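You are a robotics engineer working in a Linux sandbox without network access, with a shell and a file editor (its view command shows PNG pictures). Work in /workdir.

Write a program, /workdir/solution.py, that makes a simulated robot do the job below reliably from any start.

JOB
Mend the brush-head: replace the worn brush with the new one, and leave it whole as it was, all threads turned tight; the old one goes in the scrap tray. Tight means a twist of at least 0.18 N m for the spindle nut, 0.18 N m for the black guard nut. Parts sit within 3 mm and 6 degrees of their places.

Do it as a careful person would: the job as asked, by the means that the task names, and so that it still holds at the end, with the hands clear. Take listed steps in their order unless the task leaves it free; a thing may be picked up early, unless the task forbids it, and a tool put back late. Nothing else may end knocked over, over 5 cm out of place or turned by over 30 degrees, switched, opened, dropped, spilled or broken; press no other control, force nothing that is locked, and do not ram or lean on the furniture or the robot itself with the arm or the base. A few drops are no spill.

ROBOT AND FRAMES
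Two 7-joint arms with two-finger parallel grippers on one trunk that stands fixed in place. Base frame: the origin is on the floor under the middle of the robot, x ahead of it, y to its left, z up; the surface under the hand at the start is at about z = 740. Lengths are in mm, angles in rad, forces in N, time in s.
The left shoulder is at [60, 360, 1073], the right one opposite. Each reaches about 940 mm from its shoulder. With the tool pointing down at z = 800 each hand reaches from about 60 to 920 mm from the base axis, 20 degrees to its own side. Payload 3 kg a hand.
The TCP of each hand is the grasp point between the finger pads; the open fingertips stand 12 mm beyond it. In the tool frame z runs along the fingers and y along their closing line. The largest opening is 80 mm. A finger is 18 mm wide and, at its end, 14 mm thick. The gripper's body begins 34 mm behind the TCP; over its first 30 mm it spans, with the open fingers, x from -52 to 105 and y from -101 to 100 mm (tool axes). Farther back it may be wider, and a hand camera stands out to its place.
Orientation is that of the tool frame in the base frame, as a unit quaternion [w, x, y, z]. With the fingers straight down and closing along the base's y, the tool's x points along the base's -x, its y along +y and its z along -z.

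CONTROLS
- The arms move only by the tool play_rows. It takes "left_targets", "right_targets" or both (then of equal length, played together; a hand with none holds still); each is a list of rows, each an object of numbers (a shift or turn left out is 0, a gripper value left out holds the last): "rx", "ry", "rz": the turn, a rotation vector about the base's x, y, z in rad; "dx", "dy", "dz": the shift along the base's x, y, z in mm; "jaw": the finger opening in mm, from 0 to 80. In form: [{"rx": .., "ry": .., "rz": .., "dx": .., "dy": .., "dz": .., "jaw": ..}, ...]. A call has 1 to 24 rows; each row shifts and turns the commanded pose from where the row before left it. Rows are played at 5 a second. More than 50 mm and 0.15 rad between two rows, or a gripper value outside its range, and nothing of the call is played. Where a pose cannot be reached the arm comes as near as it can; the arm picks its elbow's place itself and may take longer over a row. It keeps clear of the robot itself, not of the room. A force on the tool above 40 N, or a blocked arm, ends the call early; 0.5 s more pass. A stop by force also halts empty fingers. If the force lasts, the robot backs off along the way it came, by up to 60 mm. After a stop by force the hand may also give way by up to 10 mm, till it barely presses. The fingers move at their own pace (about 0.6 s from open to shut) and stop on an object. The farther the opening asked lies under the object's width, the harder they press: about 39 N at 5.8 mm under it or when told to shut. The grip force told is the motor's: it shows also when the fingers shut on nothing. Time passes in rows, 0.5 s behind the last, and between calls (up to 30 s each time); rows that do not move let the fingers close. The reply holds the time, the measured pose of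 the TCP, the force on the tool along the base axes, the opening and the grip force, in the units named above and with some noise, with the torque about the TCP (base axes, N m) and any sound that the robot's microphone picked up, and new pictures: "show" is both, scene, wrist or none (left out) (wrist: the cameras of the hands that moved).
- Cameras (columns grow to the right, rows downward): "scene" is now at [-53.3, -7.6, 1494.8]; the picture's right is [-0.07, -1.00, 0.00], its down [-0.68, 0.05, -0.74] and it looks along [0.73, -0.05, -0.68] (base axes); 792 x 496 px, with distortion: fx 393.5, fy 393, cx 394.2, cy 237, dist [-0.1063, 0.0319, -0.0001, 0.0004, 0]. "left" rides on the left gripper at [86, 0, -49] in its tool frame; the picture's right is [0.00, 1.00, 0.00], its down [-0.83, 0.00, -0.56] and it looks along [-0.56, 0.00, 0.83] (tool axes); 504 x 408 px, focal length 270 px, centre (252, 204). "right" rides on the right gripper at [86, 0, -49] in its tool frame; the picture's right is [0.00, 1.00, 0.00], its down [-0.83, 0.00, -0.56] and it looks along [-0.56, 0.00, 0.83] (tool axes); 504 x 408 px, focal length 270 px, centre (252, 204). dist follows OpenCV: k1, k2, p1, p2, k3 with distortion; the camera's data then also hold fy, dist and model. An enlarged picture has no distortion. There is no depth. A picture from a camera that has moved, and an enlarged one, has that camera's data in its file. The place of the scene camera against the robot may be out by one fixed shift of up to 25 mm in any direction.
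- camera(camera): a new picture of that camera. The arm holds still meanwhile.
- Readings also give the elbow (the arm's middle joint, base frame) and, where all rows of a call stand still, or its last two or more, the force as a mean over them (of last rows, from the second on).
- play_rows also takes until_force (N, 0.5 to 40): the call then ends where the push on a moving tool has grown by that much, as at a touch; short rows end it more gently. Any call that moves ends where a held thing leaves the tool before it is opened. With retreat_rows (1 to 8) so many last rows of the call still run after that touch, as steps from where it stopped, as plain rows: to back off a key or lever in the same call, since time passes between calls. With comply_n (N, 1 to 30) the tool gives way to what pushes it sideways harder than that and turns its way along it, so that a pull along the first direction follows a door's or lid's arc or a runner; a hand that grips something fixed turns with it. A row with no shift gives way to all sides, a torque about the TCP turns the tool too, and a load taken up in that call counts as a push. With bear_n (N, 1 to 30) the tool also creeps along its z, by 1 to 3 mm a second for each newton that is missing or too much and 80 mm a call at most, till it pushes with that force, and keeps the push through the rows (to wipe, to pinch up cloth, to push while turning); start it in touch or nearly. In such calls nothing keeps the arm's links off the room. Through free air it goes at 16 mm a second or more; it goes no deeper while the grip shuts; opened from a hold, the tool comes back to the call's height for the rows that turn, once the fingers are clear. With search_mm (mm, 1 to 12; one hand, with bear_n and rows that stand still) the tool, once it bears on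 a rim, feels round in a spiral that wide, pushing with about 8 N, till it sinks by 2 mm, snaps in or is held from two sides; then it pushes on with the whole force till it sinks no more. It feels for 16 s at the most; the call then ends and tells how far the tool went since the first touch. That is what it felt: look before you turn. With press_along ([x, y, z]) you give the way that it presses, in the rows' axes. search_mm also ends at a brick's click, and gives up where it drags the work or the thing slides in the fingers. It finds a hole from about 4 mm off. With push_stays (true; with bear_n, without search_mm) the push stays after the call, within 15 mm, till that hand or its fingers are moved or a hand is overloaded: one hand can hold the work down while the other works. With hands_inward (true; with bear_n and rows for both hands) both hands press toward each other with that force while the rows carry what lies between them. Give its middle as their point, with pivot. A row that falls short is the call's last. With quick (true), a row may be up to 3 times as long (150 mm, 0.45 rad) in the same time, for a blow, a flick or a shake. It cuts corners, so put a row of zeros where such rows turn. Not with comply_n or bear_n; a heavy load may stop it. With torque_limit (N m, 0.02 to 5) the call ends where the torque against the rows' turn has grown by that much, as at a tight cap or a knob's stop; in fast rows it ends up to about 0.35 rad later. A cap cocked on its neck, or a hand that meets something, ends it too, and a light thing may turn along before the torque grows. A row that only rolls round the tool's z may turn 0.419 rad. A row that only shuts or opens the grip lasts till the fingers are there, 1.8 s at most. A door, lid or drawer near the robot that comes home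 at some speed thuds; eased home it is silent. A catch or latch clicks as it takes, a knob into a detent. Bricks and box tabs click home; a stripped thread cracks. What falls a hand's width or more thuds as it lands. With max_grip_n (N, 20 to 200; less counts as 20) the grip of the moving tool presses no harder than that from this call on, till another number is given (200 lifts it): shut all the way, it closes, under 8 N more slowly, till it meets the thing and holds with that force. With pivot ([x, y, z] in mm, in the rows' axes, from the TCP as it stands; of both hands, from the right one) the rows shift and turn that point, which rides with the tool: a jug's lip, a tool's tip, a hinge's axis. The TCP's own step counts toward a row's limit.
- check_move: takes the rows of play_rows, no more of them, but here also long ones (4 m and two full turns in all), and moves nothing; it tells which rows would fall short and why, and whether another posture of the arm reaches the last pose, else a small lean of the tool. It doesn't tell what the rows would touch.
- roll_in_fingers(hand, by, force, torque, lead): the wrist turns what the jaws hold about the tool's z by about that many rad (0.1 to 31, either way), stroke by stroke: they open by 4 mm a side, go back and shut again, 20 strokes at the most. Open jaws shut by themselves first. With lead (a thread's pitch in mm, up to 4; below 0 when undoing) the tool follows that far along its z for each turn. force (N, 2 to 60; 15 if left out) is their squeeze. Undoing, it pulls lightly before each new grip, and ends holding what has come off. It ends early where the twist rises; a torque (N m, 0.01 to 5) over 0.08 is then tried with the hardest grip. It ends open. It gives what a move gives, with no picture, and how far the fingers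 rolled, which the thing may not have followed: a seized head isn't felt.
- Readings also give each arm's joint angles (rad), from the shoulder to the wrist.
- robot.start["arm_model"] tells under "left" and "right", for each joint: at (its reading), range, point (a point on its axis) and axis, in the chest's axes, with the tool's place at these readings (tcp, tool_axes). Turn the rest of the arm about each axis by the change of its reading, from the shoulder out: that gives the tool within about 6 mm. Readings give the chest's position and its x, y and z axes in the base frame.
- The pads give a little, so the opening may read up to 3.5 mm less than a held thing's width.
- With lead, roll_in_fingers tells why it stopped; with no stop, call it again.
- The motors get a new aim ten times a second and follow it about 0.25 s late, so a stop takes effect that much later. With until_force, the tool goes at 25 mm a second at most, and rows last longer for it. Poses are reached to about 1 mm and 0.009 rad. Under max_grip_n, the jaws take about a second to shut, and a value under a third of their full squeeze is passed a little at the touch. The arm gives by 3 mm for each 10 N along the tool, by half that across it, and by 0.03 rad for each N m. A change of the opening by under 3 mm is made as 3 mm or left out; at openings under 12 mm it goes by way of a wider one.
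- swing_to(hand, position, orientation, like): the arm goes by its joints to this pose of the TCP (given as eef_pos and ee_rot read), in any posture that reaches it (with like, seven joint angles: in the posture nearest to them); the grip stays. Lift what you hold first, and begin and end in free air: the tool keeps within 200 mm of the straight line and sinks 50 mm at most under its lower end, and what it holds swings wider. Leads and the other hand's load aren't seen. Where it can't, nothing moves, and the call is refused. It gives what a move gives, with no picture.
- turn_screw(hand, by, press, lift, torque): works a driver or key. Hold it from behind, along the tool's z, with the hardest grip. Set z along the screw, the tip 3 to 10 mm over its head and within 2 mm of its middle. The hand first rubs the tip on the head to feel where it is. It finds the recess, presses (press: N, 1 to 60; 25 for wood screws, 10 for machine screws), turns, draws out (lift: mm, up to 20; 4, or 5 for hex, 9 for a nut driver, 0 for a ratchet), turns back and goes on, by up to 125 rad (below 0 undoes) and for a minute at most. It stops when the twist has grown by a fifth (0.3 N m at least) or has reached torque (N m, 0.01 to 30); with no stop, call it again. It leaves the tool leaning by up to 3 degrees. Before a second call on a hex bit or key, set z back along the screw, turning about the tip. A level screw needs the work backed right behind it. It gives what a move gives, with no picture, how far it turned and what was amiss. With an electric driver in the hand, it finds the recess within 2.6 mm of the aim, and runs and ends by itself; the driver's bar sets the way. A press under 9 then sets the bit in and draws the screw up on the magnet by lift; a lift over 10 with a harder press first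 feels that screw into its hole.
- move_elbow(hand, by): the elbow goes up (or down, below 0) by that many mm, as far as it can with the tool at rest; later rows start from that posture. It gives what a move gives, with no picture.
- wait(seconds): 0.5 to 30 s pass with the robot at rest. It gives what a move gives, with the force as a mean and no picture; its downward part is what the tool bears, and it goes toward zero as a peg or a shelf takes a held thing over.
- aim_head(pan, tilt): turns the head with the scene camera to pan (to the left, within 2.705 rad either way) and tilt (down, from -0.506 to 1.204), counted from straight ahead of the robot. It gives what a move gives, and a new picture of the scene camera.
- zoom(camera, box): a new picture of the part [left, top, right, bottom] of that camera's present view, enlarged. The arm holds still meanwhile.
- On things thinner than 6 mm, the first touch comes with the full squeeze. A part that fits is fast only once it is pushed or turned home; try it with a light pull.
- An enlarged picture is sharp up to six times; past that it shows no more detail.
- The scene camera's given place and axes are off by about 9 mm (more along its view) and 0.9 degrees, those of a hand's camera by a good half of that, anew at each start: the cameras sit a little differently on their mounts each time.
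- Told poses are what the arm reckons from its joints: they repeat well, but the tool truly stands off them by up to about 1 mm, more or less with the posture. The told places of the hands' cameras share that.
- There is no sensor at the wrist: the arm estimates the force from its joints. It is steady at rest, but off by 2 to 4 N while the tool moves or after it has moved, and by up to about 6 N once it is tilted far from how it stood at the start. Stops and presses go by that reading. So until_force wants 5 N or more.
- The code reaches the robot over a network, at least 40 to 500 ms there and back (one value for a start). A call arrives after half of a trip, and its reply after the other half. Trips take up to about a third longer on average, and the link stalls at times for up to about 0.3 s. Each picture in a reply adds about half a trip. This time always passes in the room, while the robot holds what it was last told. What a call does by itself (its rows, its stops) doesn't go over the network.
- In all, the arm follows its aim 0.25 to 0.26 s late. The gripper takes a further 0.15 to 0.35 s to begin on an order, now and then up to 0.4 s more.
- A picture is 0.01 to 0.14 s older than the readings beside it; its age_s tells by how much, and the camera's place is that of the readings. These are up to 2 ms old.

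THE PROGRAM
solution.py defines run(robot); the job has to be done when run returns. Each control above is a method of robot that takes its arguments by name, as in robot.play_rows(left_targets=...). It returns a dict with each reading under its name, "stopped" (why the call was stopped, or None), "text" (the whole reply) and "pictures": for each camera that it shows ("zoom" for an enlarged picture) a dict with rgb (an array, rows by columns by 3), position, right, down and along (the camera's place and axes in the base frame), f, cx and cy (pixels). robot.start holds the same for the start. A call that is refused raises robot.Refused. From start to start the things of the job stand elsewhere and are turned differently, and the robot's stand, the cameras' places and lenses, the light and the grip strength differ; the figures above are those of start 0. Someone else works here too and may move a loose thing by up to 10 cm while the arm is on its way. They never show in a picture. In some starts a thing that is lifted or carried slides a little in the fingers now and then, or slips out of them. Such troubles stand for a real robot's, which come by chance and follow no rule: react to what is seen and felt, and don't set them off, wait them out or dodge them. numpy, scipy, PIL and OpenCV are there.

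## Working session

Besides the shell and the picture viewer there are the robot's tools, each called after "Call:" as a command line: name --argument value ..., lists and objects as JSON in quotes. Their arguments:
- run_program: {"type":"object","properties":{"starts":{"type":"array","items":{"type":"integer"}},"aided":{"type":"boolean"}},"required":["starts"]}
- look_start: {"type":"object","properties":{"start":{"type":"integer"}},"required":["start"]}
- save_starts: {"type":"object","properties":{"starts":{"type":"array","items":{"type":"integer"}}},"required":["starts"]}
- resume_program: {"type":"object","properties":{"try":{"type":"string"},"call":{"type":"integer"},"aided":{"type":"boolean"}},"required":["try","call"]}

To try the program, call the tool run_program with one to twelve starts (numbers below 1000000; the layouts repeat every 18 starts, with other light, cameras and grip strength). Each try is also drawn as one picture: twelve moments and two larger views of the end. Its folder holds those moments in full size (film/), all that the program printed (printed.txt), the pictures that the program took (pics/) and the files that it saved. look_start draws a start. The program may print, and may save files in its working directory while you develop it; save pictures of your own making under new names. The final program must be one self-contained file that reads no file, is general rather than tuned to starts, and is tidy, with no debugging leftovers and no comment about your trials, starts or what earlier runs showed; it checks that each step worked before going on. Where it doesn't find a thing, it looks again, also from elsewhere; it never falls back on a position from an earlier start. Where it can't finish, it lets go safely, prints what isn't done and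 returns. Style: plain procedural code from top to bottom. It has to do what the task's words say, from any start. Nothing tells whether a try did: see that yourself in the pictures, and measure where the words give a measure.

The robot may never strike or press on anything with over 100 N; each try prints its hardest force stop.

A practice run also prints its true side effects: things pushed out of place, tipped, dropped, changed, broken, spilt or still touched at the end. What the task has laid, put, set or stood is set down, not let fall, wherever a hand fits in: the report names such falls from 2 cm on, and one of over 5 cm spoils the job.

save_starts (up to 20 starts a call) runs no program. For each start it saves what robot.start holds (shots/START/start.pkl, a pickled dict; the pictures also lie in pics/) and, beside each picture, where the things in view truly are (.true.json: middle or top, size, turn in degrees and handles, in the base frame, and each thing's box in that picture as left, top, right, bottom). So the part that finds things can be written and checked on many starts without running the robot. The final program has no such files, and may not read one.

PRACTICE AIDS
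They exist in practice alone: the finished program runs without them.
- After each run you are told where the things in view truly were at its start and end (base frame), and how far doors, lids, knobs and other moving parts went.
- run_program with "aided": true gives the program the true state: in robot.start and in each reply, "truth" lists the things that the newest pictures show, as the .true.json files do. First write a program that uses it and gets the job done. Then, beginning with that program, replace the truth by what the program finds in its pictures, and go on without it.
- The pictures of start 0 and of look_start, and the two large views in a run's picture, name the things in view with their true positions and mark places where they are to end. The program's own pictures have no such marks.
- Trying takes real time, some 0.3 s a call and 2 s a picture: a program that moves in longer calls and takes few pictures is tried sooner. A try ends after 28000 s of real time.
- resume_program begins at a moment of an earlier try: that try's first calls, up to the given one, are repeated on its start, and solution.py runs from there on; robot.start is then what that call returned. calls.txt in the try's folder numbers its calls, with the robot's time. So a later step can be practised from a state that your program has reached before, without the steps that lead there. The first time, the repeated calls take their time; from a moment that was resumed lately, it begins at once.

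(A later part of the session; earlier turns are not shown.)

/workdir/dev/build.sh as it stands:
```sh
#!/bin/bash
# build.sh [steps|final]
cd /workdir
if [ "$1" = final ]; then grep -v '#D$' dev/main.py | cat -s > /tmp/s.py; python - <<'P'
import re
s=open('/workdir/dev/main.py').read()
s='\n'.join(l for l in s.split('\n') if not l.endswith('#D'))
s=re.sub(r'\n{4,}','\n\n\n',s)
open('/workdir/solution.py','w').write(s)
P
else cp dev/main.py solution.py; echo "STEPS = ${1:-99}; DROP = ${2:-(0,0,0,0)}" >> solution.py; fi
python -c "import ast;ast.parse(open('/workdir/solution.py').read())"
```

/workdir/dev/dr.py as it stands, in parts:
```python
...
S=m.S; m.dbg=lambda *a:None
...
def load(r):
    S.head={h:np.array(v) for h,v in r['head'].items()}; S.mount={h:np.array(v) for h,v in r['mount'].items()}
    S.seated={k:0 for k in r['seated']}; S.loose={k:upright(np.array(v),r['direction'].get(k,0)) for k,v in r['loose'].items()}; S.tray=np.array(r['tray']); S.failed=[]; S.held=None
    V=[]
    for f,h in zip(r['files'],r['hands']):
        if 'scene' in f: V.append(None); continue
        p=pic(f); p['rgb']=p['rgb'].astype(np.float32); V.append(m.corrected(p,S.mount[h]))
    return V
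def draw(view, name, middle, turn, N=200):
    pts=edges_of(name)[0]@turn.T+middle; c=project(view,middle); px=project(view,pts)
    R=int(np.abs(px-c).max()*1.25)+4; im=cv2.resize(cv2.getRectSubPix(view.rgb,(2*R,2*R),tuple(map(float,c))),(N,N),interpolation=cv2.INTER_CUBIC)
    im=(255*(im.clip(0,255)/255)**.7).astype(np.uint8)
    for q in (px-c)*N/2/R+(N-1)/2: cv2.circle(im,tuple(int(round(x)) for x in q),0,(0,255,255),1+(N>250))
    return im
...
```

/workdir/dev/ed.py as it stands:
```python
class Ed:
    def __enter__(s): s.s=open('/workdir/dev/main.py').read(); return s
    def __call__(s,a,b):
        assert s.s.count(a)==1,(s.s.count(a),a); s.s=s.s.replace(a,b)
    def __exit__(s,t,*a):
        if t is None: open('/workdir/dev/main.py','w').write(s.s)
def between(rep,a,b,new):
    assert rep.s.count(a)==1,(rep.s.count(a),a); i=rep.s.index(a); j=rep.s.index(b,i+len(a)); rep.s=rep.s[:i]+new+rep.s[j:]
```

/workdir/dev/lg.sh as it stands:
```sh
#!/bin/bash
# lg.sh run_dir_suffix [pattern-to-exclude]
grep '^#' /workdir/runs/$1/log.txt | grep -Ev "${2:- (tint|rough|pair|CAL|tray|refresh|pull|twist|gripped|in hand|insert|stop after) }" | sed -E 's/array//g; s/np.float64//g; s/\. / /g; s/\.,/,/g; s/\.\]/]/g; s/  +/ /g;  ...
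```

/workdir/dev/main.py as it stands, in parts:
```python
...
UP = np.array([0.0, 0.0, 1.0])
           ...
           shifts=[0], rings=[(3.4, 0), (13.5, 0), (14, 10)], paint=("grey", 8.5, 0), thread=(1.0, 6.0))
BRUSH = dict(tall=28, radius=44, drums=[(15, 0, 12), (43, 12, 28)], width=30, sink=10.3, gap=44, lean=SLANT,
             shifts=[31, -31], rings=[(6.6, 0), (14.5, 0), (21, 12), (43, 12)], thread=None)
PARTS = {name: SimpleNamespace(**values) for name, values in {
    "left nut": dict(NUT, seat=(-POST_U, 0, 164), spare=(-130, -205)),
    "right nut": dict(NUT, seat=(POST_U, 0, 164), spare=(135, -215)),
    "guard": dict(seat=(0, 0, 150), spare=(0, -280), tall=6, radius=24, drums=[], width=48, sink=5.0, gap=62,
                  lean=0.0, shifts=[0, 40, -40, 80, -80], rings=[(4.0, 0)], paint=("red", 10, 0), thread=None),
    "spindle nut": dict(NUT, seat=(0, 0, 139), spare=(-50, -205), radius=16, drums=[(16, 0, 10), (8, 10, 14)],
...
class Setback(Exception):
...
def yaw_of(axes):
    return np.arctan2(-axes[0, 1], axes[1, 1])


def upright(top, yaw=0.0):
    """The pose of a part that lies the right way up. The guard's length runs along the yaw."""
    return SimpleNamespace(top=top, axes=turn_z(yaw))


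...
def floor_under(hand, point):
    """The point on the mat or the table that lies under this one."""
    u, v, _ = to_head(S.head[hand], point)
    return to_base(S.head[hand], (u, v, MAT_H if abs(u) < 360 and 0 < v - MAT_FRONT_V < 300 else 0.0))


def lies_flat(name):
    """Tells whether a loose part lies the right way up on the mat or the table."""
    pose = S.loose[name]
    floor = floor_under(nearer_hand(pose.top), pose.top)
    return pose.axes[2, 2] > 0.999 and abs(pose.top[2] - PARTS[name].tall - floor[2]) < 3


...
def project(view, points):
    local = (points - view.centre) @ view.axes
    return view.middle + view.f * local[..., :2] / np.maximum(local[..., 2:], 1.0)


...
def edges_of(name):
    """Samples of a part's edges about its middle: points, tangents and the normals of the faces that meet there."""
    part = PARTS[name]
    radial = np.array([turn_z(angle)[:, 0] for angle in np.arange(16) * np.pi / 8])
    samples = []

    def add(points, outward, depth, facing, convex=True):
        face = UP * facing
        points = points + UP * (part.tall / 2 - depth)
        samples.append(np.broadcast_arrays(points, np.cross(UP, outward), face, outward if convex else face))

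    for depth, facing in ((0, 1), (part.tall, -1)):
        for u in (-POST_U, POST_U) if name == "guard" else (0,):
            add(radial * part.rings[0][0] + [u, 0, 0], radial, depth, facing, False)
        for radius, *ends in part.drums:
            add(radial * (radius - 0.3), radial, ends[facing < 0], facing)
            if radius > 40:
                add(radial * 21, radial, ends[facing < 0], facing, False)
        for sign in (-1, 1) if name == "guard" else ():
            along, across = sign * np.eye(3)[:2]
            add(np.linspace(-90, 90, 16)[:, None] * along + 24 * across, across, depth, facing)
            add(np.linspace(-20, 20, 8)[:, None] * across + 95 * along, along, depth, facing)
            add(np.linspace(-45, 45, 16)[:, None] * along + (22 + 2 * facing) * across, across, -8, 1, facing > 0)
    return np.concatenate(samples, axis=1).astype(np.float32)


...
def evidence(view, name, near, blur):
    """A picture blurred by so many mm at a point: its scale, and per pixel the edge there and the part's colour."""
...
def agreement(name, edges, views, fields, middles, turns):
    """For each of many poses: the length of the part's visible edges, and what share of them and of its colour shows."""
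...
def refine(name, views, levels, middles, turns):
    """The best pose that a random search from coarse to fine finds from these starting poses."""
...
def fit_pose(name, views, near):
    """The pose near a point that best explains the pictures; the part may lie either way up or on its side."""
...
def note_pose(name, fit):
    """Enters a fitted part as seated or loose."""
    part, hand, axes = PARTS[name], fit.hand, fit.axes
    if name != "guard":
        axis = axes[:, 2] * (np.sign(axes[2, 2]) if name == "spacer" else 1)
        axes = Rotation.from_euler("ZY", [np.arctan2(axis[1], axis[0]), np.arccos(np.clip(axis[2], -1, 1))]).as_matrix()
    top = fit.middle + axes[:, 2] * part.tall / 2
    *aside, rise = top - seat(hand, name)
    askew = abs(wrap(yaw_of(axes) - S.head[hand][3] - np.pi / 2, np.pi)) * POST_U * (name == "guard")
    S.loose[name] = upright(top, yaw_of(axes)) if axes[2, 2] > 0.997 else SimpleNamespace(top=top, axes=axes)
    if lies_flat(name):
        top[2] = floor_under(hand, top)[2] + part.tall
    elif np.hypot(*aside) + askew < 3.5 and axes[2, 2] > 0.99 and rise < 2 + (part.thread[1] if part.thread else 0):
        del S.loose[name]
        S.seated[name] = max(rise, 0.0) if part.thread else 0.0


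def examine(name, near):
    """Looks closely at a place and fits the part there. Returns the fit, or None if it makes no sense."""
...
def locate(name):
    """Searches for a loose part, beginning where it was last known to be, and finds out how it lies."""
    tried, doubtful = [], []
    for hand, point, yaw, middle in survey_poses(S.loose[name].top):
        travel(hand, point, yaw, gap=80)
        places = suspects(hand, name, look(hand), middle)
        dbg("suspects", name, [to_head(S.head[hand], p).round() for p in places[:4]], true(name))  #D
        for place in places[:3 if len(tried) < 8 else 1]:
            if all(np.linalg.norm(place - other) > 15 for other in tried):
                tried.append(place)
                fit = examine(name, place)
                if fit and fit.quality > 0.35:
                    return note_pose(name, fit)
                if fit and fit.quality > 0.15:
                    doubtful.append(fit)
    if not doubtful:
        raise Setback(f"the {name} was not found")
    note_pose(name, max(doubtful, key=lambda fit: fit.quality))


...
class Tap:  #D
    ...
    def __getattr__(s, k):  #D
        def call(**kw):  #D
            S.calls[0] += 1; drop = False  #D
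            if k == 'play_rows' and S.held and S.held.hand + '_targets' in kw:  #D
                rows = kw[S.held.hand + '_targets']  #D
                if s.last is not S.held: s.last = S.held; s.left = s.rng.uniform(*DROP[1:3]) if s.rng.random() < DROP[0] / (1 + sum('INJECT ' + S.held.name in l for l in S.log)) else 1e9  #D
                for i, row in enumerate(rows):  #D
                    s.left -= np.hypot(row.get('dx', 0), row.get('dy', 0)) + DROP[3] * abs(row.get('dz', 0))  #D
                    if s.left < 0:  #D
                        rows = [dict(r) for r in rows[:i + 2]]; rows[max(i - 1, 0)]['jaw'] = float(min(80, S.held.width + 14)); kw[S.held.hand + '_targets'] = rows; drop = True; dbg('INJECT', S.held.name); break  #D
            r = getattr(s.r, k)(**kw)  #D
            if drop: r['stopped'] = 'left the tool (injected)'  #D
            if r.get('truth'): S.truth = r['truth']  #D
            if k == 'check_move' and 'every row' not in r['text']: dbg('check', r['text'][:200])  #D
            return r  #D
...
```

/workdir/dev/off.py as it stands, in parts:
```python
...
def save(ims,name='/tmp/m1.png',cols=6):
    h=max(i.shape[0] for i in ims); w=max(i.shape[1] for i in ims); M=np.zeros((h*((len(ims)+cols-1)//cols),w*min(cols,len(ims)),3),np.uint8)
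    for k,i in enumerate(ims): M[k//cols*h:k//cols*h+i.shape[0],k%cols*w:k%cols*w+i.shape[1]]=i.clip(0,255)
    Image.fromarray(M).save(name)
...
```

```bash
cd /workdir; dev/lg.sh 020_start1 " (tint|rough|pair|CAL|tray|refresh|pull|twist|gripped|in hand|insert|stop after|RESYNC|elbow|suspects) " 200 | tail -12; cat > dev/zf.py <<'E'
from dr import *
import pickle
S.random=np.random.default_rng(0)
def zload(f):
    d=pickle.load(open(f,'rb'))
    for k,v in d['S'].items(): setattr(S,k,v)
    d['views']=[SimpleNamespace(**dict(v,rgb=cv2.imdecode(v['rgb'],1).astype(np.float32))) for v in d['views']]
    key={'left nut':'black','right nut':'black','guard':'brush guard'}.get(d['name'],d['name'])
    T=[t for t in d['truth'] if key in t['name'] and 'centre' in t]
    d['T']=min(T,key=lambda t:np.linalg.norm(t['centre']-d['near'])) if T else None
    return d
if __name__=='__main__':
    ims=[]
    for a in sys.argv[1:]:
        run,call=a.split(':'); d=zload(f'/workdir/runs/{run}/fit{call}.pkl'); f=fit_pose(d['name'],d['views'],d['near'])
        print(a,d['name'],f.quality,f.middle,S.fits,d['T'] and (d['T']['centre'],d['T']['tilt']),[v.rgb.shape for v in d['views']])
        ims+=[draw(v,d['name'],f.middle,f.axes,300) for v in d['views']]+[np.zeros((9,9,3))]*(4-len(d['views']))
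    save(ims,cols=4)
E
python dev/zf.py 020_start1:232 020_start1:116 020_start1:51
```

```text
[813|417] FIT left nut 0.14 [45.4 -425.4 10.1] tilt 70.0 [(1, 70), (-7, 110), (-11, 79), (0, 70), (-5, 109), (1, 70), (-5, 109)] True [359.6 -135 750.3] T[598 168 765]y-78t90 T[780 -64 897]y-76t0
[825|421] best of 12 0 left [-191.13 -122.83 32.67] [-165 -22 -0] room 8.0 merit 1.4
[840|427] rescue left nut 25.5 28.0 [-1.56 -0.42 0.51] T[598 167 765]y-78t90 T[780 -64 897]y-76t0
[842|429] best of 54 0 left [-190 -122.98 25.14] [-166 62 0] room -2.0 merit -2.0
[855|432] set down left nut [-1.89 -0.28 0.25] T[604 168 767]y-54t7 T[780 -64 897]y-76t0
[875|445] FIT left nut 0.54 [-191.4 -119.3 19.8] tilt 3.0 [(45, 2), (10, 172), (6, 118), (45, 3), (10, 172), (45, 3), (10, 172)] True [600.6 168.4 760 ] T[601 168 759]y-54t0 T[780 -64 897]y-76t0
[875|446] best of 227 0 left [-191.05 -119.36 26 ] [-76 0 -0] room 8.0 merit 6.1
[892|450] rescue left nut 25.5 28 [0.15 -0.26 -0.32] T[601 168 759]y-54t0 T[780 -64 897]y-76t0
[893|452] best of 27 0 left [-130 -205 14] [-76 -0 0] room 8.0 merit 8.0
[905|457] set down left nut [0.6 0 -0.12] T[532 89 747]y-54t0 T[780 -64 897]y-76t0
[908|460] spot left nut 0.65 [0.19 0.46 0 ] [-130.4 -204.71 14 ] 0.0 T[532 89 747]y-54t0 T[780 -64 897]y-76t0 [532.19 88.76 754.22]
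[913|461] END
020_start1:232 left nut 0.287971 [594.96 167.25 765.7 ] [(0, 20), (15, 117), (15, 117), (15, 114), (14, 86), (15, 118), (14, 84)] ([598.0, 168.0, 765.0], 90) [(408, 504, 3), (408, 504, 3), (408, 504, 3), (408, 504, 3)]
020_start1:116 left nut 0.570455 [451.15 107.78 747.27] [(48, 3), (80, 177), (6, 102), (81, 176), (49, 5), (81, 176), (50, 6)] ([452.0, 108.0, 747.0], 180) [(408, 504, 3), (408, 504, 3), (408, 504, 3), (408, 504, 3)]
020_start1:51 new brush 0.4599063 [755.99 248.74 766.54] [(63, 3), (19, 170), (63, 3), (63, 3), (21, 169), (61, 3), (20, 169)] ([756.0, 250.0, 766.0], 0) [(408, 504, 3), (408, 504, 3), (408, 504, 3), (408, 504, 3)]
```

View /tmp/m1.png

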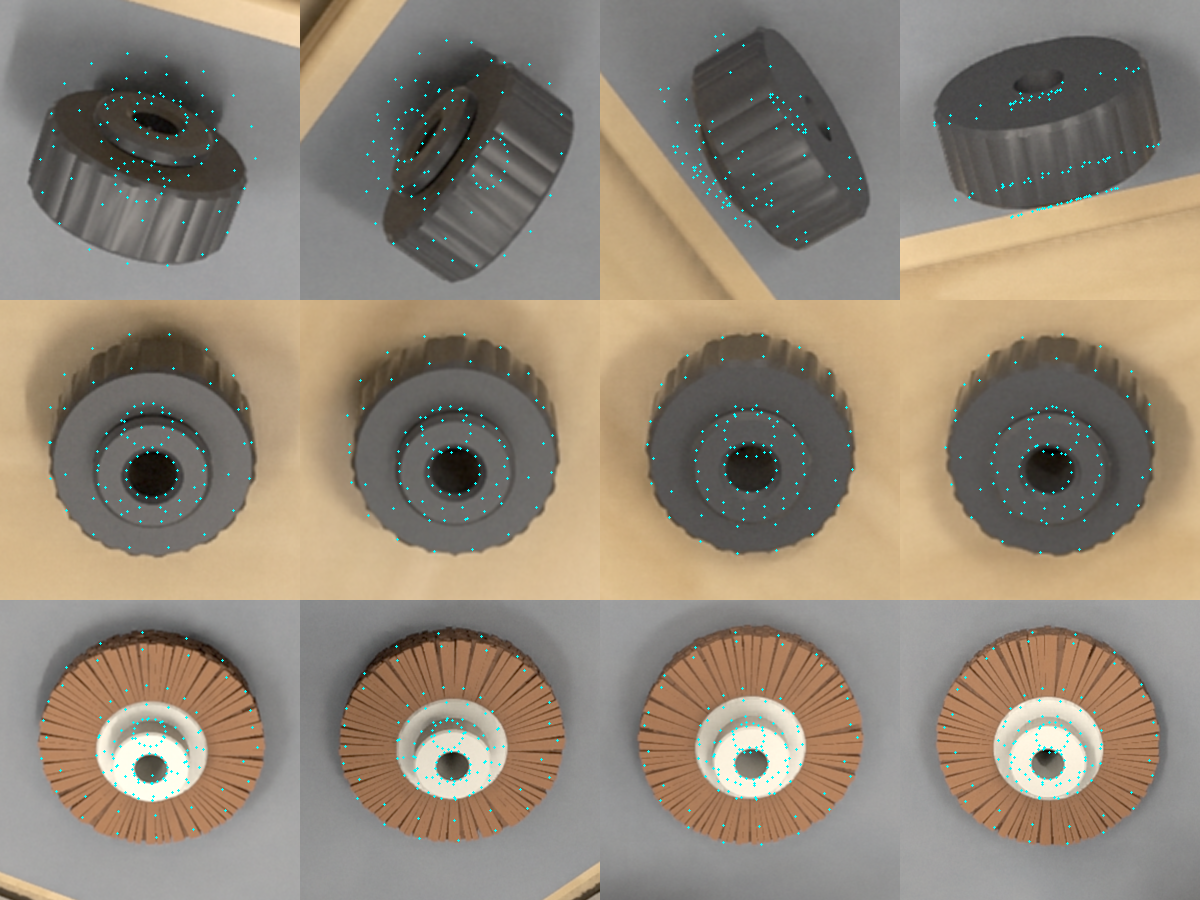

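```bash
cd /workdir/dev; cat > /tmp/e1.py <<'E'
from ed import *
with Ed() as rep:
    rep('''    return np.concatenate(samples, axis=1).astype(np.float32)''','''    if part.thread:         # the lines of its knurl
        samples.append(np.broadcast_arrays(radial * (part.radius - 0.3) + UP * 2, UP, radial, radial))
    return np.concatenate(samples, axis=1).astype(np.float32)''')
    rep('''    S.loose[name] = upright(top, yaw_of(axes)) if axes[2, 2] > 0.997 else SimpleNamespace(top=top, axes=axes)
    if lies_flat(name):
        top[2] = floor_under(hand, top)[2] + part.tall
    elif np.hypot(*aside) + askew < 3.5 and axes[2, 2] > 0.99 and rise < 2 + (part.thread[1] if part.thread else 0):
        del S.loose[name]
        S.seated[name] = max(rise, 0.0) if part.thread else 0.0
''','''    S.loose[name] = upright(top, yaw_of(axes))
    if axes[2, 2] > 0.99 and lies_flat(name):
        top[2] = floor_under(hand, top)[2] + part.tall
    elif axes[2, 2] > 0.99 and np.hypot(*aside) + askew < 4 and rise < 2.5 + (part.thread[1] if part.thread else 0):
        del S.loose[name]
        S.seated[name] = max(rise, 0.0) if part.thread else 0.0
    elif axes[2, 2] < 0.997:
        S.loose[name].axes = axes
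''')
E
PYTHONPATH=. python /tmp/e1.py; python zf.py 020_start1:232 020_start1:116 020_start1:445
cat > t6.py <<'E'
from zf import *
# score of single circles about the true axis, for radius/depth
for key,rs,ds in (('new brush',[6.6,14.7,21,42.7],None),('left nut',[3.4,7.2,13.7],None)):
  for flip in (0,180):
    acc=0;n=0
    R=np.arange(2,46,.4) if 'brush' in key else np.arange(2,16,.2); D=np.arange(-3,31,.4) if 'brush' in key else np.arange(-3,17,.25)
    for f in glob.glob('/workdir/runs/020*/fit*.pkl'):
        d=zload(f)
        if d['name']!=key or d['T']['tilt']!=flip or np.linalg.norm(d['T']['centre']-d['near'])>25: continue
        fit=fit_pose(key,d['views'],d['near']); top=np.r_[fit.middle[:2],d['T']['centre'][2]+PARTS[key].tall/2]
        top[:2]+=fit.axes[:2,2]*PARTS[key].tall/2*np.sign(fit.axes[2,2])*.5
        for v in d['views']:
            sc,fl=evidence(v,key,top,.4); a0=np.arctan2(*(v.centre-top)[1::-1]); out=[]
            for side in (0,np.pi):
                a=a0+side+np.linspace(-1.5,1.5,40); rad=np.c_[np.cos(a),np.sin(a),0*a]
                P=top+R[None,:,None,None]*rad-D[:,None,None,None]*UP; px=project(v,P); t=project(v,P+np.cross(UP,rad)*.01)-px; t/=np.linalg.norm(t,axis=-1,keepdims=True)
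                e=cv2.remap(fl,((px+.5)*sc-.5).astype(np.float32).reshape(len(D),-1,2),None,1).reshape(len(D),len(R),-1,3)
                out.append(np.maximum((t[...,1]**2-t[...,0]**2)*e[...,0]-2*t[...,0]*t[...,1]*e[...,1],0).mean(-1))
            acc=acc+np.array(out); n+=1
    if not n: continue
    for lab,A in (('both',acc.mean(0)/n),('near',acc[0]/n)):
        A=A.astype(np.float32); pk=np.argwhere((A==cv2.dilate(A,np.ones((7,7))))&(A>.3))
        print(key,flip,n,lab,[(round(R[j],1),round(D[i],1),round(float(A[i,j]),2)) for i,j in pk].__repr__().replace('np.float64',''))
E
python t6.py
```

```text
020_start1:232 left nut 0.31079075 [593.9  166.39 769.26] [(-1, 24), (18, 110), (18, 89), (18, 110), (17, 85), (17, 117), (17, 87)] ([598.0, 168.0, 765.0], 90) [(408, 504, 3), (408, 504, 3), (408, 504, 3), (408, 504, 3)]
020_start1:116 left nut 0.56199795 [451.19 107.8  747.11] [(48, 3), (82, 176), (13, 114), (81, 177), (49, 3), (81, 176), (49, 5)] ([452.0, 108.0, 747.0], 180) [(408, 504, 3), (408, 504, 3), (408, 504, 3), (408, 504, 3)]
020_start1:445 left nut 0.5192569 [600.53 168.24 759.97] [(45, 2), (11, 172), (0, 89), (45, 2), (11, 172), (46, 1), (10, 174)] ([601.0, 168.0, 759.0], 0) [(408, 504, 3), (408, 504, 3), (408, 504, 3), (408, 504, 3)]
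new brush 0 16 both [((6.4), (-0.2), 0.75), ((14.8), (0.6), 0.59), ((4.4), (4.2), 0.42), ((18.0), (4.6), 0.44), ((18.8), (6.2), 0.43), ((11.2), (9.4), 0.31), ((15.2), (10.6), 0.33), ((22.0), (12.2), 0.74), ((44.8), (12.6), 0.44), ((14.0), (13.8), 0.34)]
new brush 0 16 near [((20.4), (-1.0), 0.33), ((6.4), (-0.6), 0.75), ((14.8), (1.0), 0.68), ((21.2), (1.8), 0.34), ((14.8), (11.4), 0.57), ((44.8), (11.4), 0.42), ((22.0), (12.6), 0.74), ((45.2), (23.8), 0.52), ((44.8), (25.8), 0.51)]
left nut 0 20 both [((13.4), (-1.0), 0.54), ((3.2), (-0.8), 0.75), ((15.8), (4.2), 0.37)]
left nut 0 20 near [((13.4), (-1.2), 0.54), ((3.2), (-0.8), 0.75), ((13.8), (9.5), 0.48), ((13.4), (14.0), 0.46)]
left nut 180 20 both [((11.0), (-3.0), 0.34), ((3.4), (0.0), 0.74), ((7.4), (0.0), 0.51), ((8.2), (1.8), 0.5), ((13.4), (1.8), 0.58), ((5.6), (4.8), 0.43), ((6.4), (6.2), 0.41), ((15.6), (7.2), 0.46), ((11.2), (8.0), 0.32), ((13.6), (13.0), 0.38)]
left nut 180 20 near [((3.6), (-0.5), 0.74), ((8.4), (1.0), 0.55), ((13.6), (1.0), 0.56), ((6.8), (1.5), 0.55), ((13.6), (13.0), 0.53)]
```

```bash
cd /workdir/dev; cat > /tmp/e1.py <<'E'
from ed import *
with Ed() as rep:
    rep('drums=[(15, 0, 12), (43, 12, 28)]','drums=[(15, 0, 12), (45, 12, 28)]')
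    rep('(14.5, 0), (21, 12), (43, 12)]','(14.5, 0), (22, 12), (44.5, 12)]')
    rep('add(radial * 21,','add(radial * 22,')
E
PYTHONPATH=. python /tmp/e1.py; cat > t7.py <<'E'
from zf import *
d=zload('/workdir/runs/020_start1/fit232.pkl'); name=d['name']; ims=[]
def go(views):
    levels=[(b,[evidence(v,name,d['near'],b) for v in views]) for b in np.geomspace(1.2,.4,6)]
    n=4000; turns=Rotation.from_euler('ZY',np.c_[np.radians(14+S.random.normal(0,4,n)),np.full(n,np.pi/2)]).as_matrix()
    f=refine(name,views,levels,np.array([598,168,765.5])+S.random.normal(0,1,(n,3)),turns); 
    print(f.merit,f.quality,f.middle,f.axes[:,2],[np.round(np.ravel(agreement(name,edges_of(name),[v],[e],f.middle[None],f.axes[None])),2) for v,e in zip(views,levels[-1][1])]); return f
f=go(d['views'])
for v in d['views']: ims.append(draw(v,name,f.middle,f.axes,300))
for v in d['views']:
    sc,e=evidence(v,name,d['near'],.4); im=np.dstack([np.hypot(e[...,0],e[...,1])*255]*2+[e[...,2]*150]); im=cv2.resize(im,(504,408))
    ims.append(draw(SimpleNamespace(**dict(vars(v),rgb=im.astype(np.float32))),name,f.middle,f.axes,300))
save(ims,cols=4)
E
python t7.py
```

```text
33.112152 0.37612006 [597.7  167.31 765.83] [ 0.98  0.21 -0.01] [array([52.34,  0.43,  0.84], dtype=float32), array([48.61,  0.41,  0.9 ], dtype=float32), array([40.27,  0.4 ,  0.92], dtype=float32), array([40.95,  0.5 ,  0.81], dtype=float32)]
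```

View /tmp/m1.png

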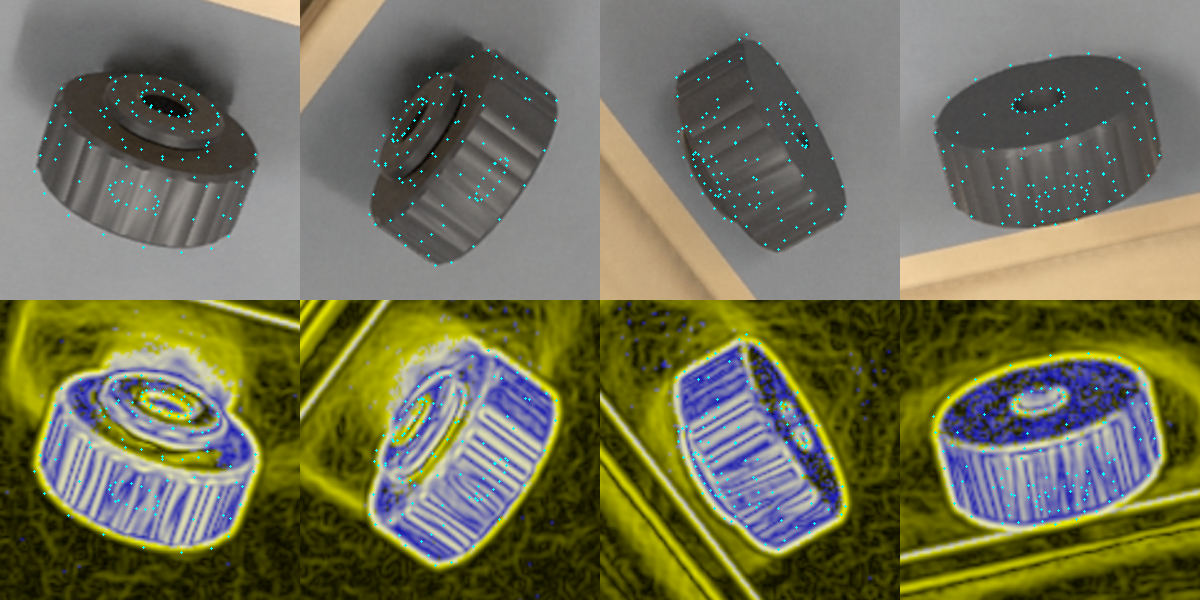

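```bash
cd /workdir/dev; cat > /tmp/e1.py <<'E'
from ed import *
with Ed() as rep:
    between(rep,'    rough = max(fits, key=lambda fit: fit.merit)\n','    S.fits =','''    for first, flip in product((2, 3, 3), (1, -1)):
        rough = max(fits, key=lambda fit: fit.merit)
        wobble = random.normal(0, [0.2, 0.05, 0.03] if name == "guard" else 0.25, (2 * count, 3))
        turns = rough.axes * [1, flip, flip] @ Rotation.from_rotvec(wobble).as_matrix()
        middles = rough.middle + random.normal(0, [3, 3, 5], wobble.shape)
        fits.append(refine(name, views, levels[first:], middles, turns))
''')
E
PYTHONPATH=. python /tmp/e1.py; time python zf.py 020_start1:232 020_start1:232 020_start1:232 020_start1:232 020_start1:232 020_start1:51 020_start4:49 020_start11:46
```

```text
020_start1:232 left nut 0.37173817 [597.76 167.19 765.95] [(-1, 24), (18, 110), (18, 89), (19, 110), (17, 89), (32, 91), (17, 88), (33, 88), (17, 85)] ([598.0, 168.0, 765.0], 90) [(408, 504, 3), (408, 504, 3), (408, 504, 3), (408, 504, 3)]
020_start1:232 left nut 0.373954 [597.53 167.23 765.54] [(2, 40), (14, 101), (17, 85), (17, 85), (31, 87), (33, 90), (17, 85), (33, 91), (17, 84)] ([598.0, 168.0, 765.0], 90) [(408, 504, 3), (408, 504, 3), (408, 504, 3), (408, 504, 3)]
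020_start1:232 left nut 0.37522918 [597.72 167.26 765.57] [(-1, 22), (17, 117), (17, 88), (18, 117), (17, 83), (32, 90), (17, 85), (33, 90), (18, 84)] ([598.0, 168.0, 765.0], 90) [(408, 504, 3), (408, 504, 3), (408, 504, 3), (408, 504, 3)]
020_start1:232 left nut 0.37631613 [597.68 167.09 765.82] [(-1, 25), (16, 117), (17, 88), (17, 85), (33, 89), (33, 90), (17, 88), (33, 89), (17, 84)] ([598.0, 168.0, 765.0], 90) [(408, 504, 3), (408, 504, 3), (408, 504, 3), (408, 504, 3)]
020_start1:232 left nut 0.37777352 [597.74 167.2  765.75] [(-1, 19), (18, 117), (17, 85), (17, 111), (17, 85), (31, 89), (17, 85), (33, 89), (17, 85)] ([598.0, 168.0, 765.0], 90) [(408, 504, 3), (408, 504, 3), (408, 504, 3), (408, 504, 3)]
020_start1:51 new brush 0.6344857 [756.14 249.5  766.48] [(114, 0), (47, 179), (113, 1), (113, 1), (47, 179), (111, 1), (47, 179), (112, 1), (42, 179)] ([756.0, 250.0, 766.0], 0) [(408, 504, 3), (408, 504, 3), (408, 504, 3), (408, 504, 3)]
020_start4:49 new brush 0.6278602 [761.27 111.54 766.34] [(116, 0), (47, 179), (114, 0), (112, 0), (46, 179), (112, 0), (50, 180), (114, 1), (50, 179)] ([762.0, 113.0, 766.0], 0) [(408, 504, 3), (408, 504, 3), (408, 504, 3), (408, 504, 3)]
020_start11:46 new brush 0.57788295 [757.62 248.27 765.75] [(111, 0), (46, 180), (114, 0), (113, 0), (44, 180), (111, 0), (43, 179), (114, 0), (41, 180)] ([758.0, 248.0, 766.0], 0) [(408, 504, 3), (408, 504, 3), (408, 504, 3), (408, 504, 3)]
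real	0m57.528s
user	0m56.686s
sys	0m1.077s
```

```bash
cd /workdir/dev; cat > /tmp/e1.py <<'E'
from ed import *
with Ed() as rep:
    rep("fit.quality > 0.35:","fit.quality > 0.31:")
    rep("            S.calls[0] += 1; drop = False  #D\n","            S.calls[0] += 1; drop = False  #D\n            if DROP[0] and S.reply['time_s'] > 2700: raise s.Refused('practice time is up')  #D\n")
E
PYTHONPATH=. python /tmp/e1.py; cd ..; dev/build.sh 99 '(0.4,20,450,1)'
```

```text
(no output)
```

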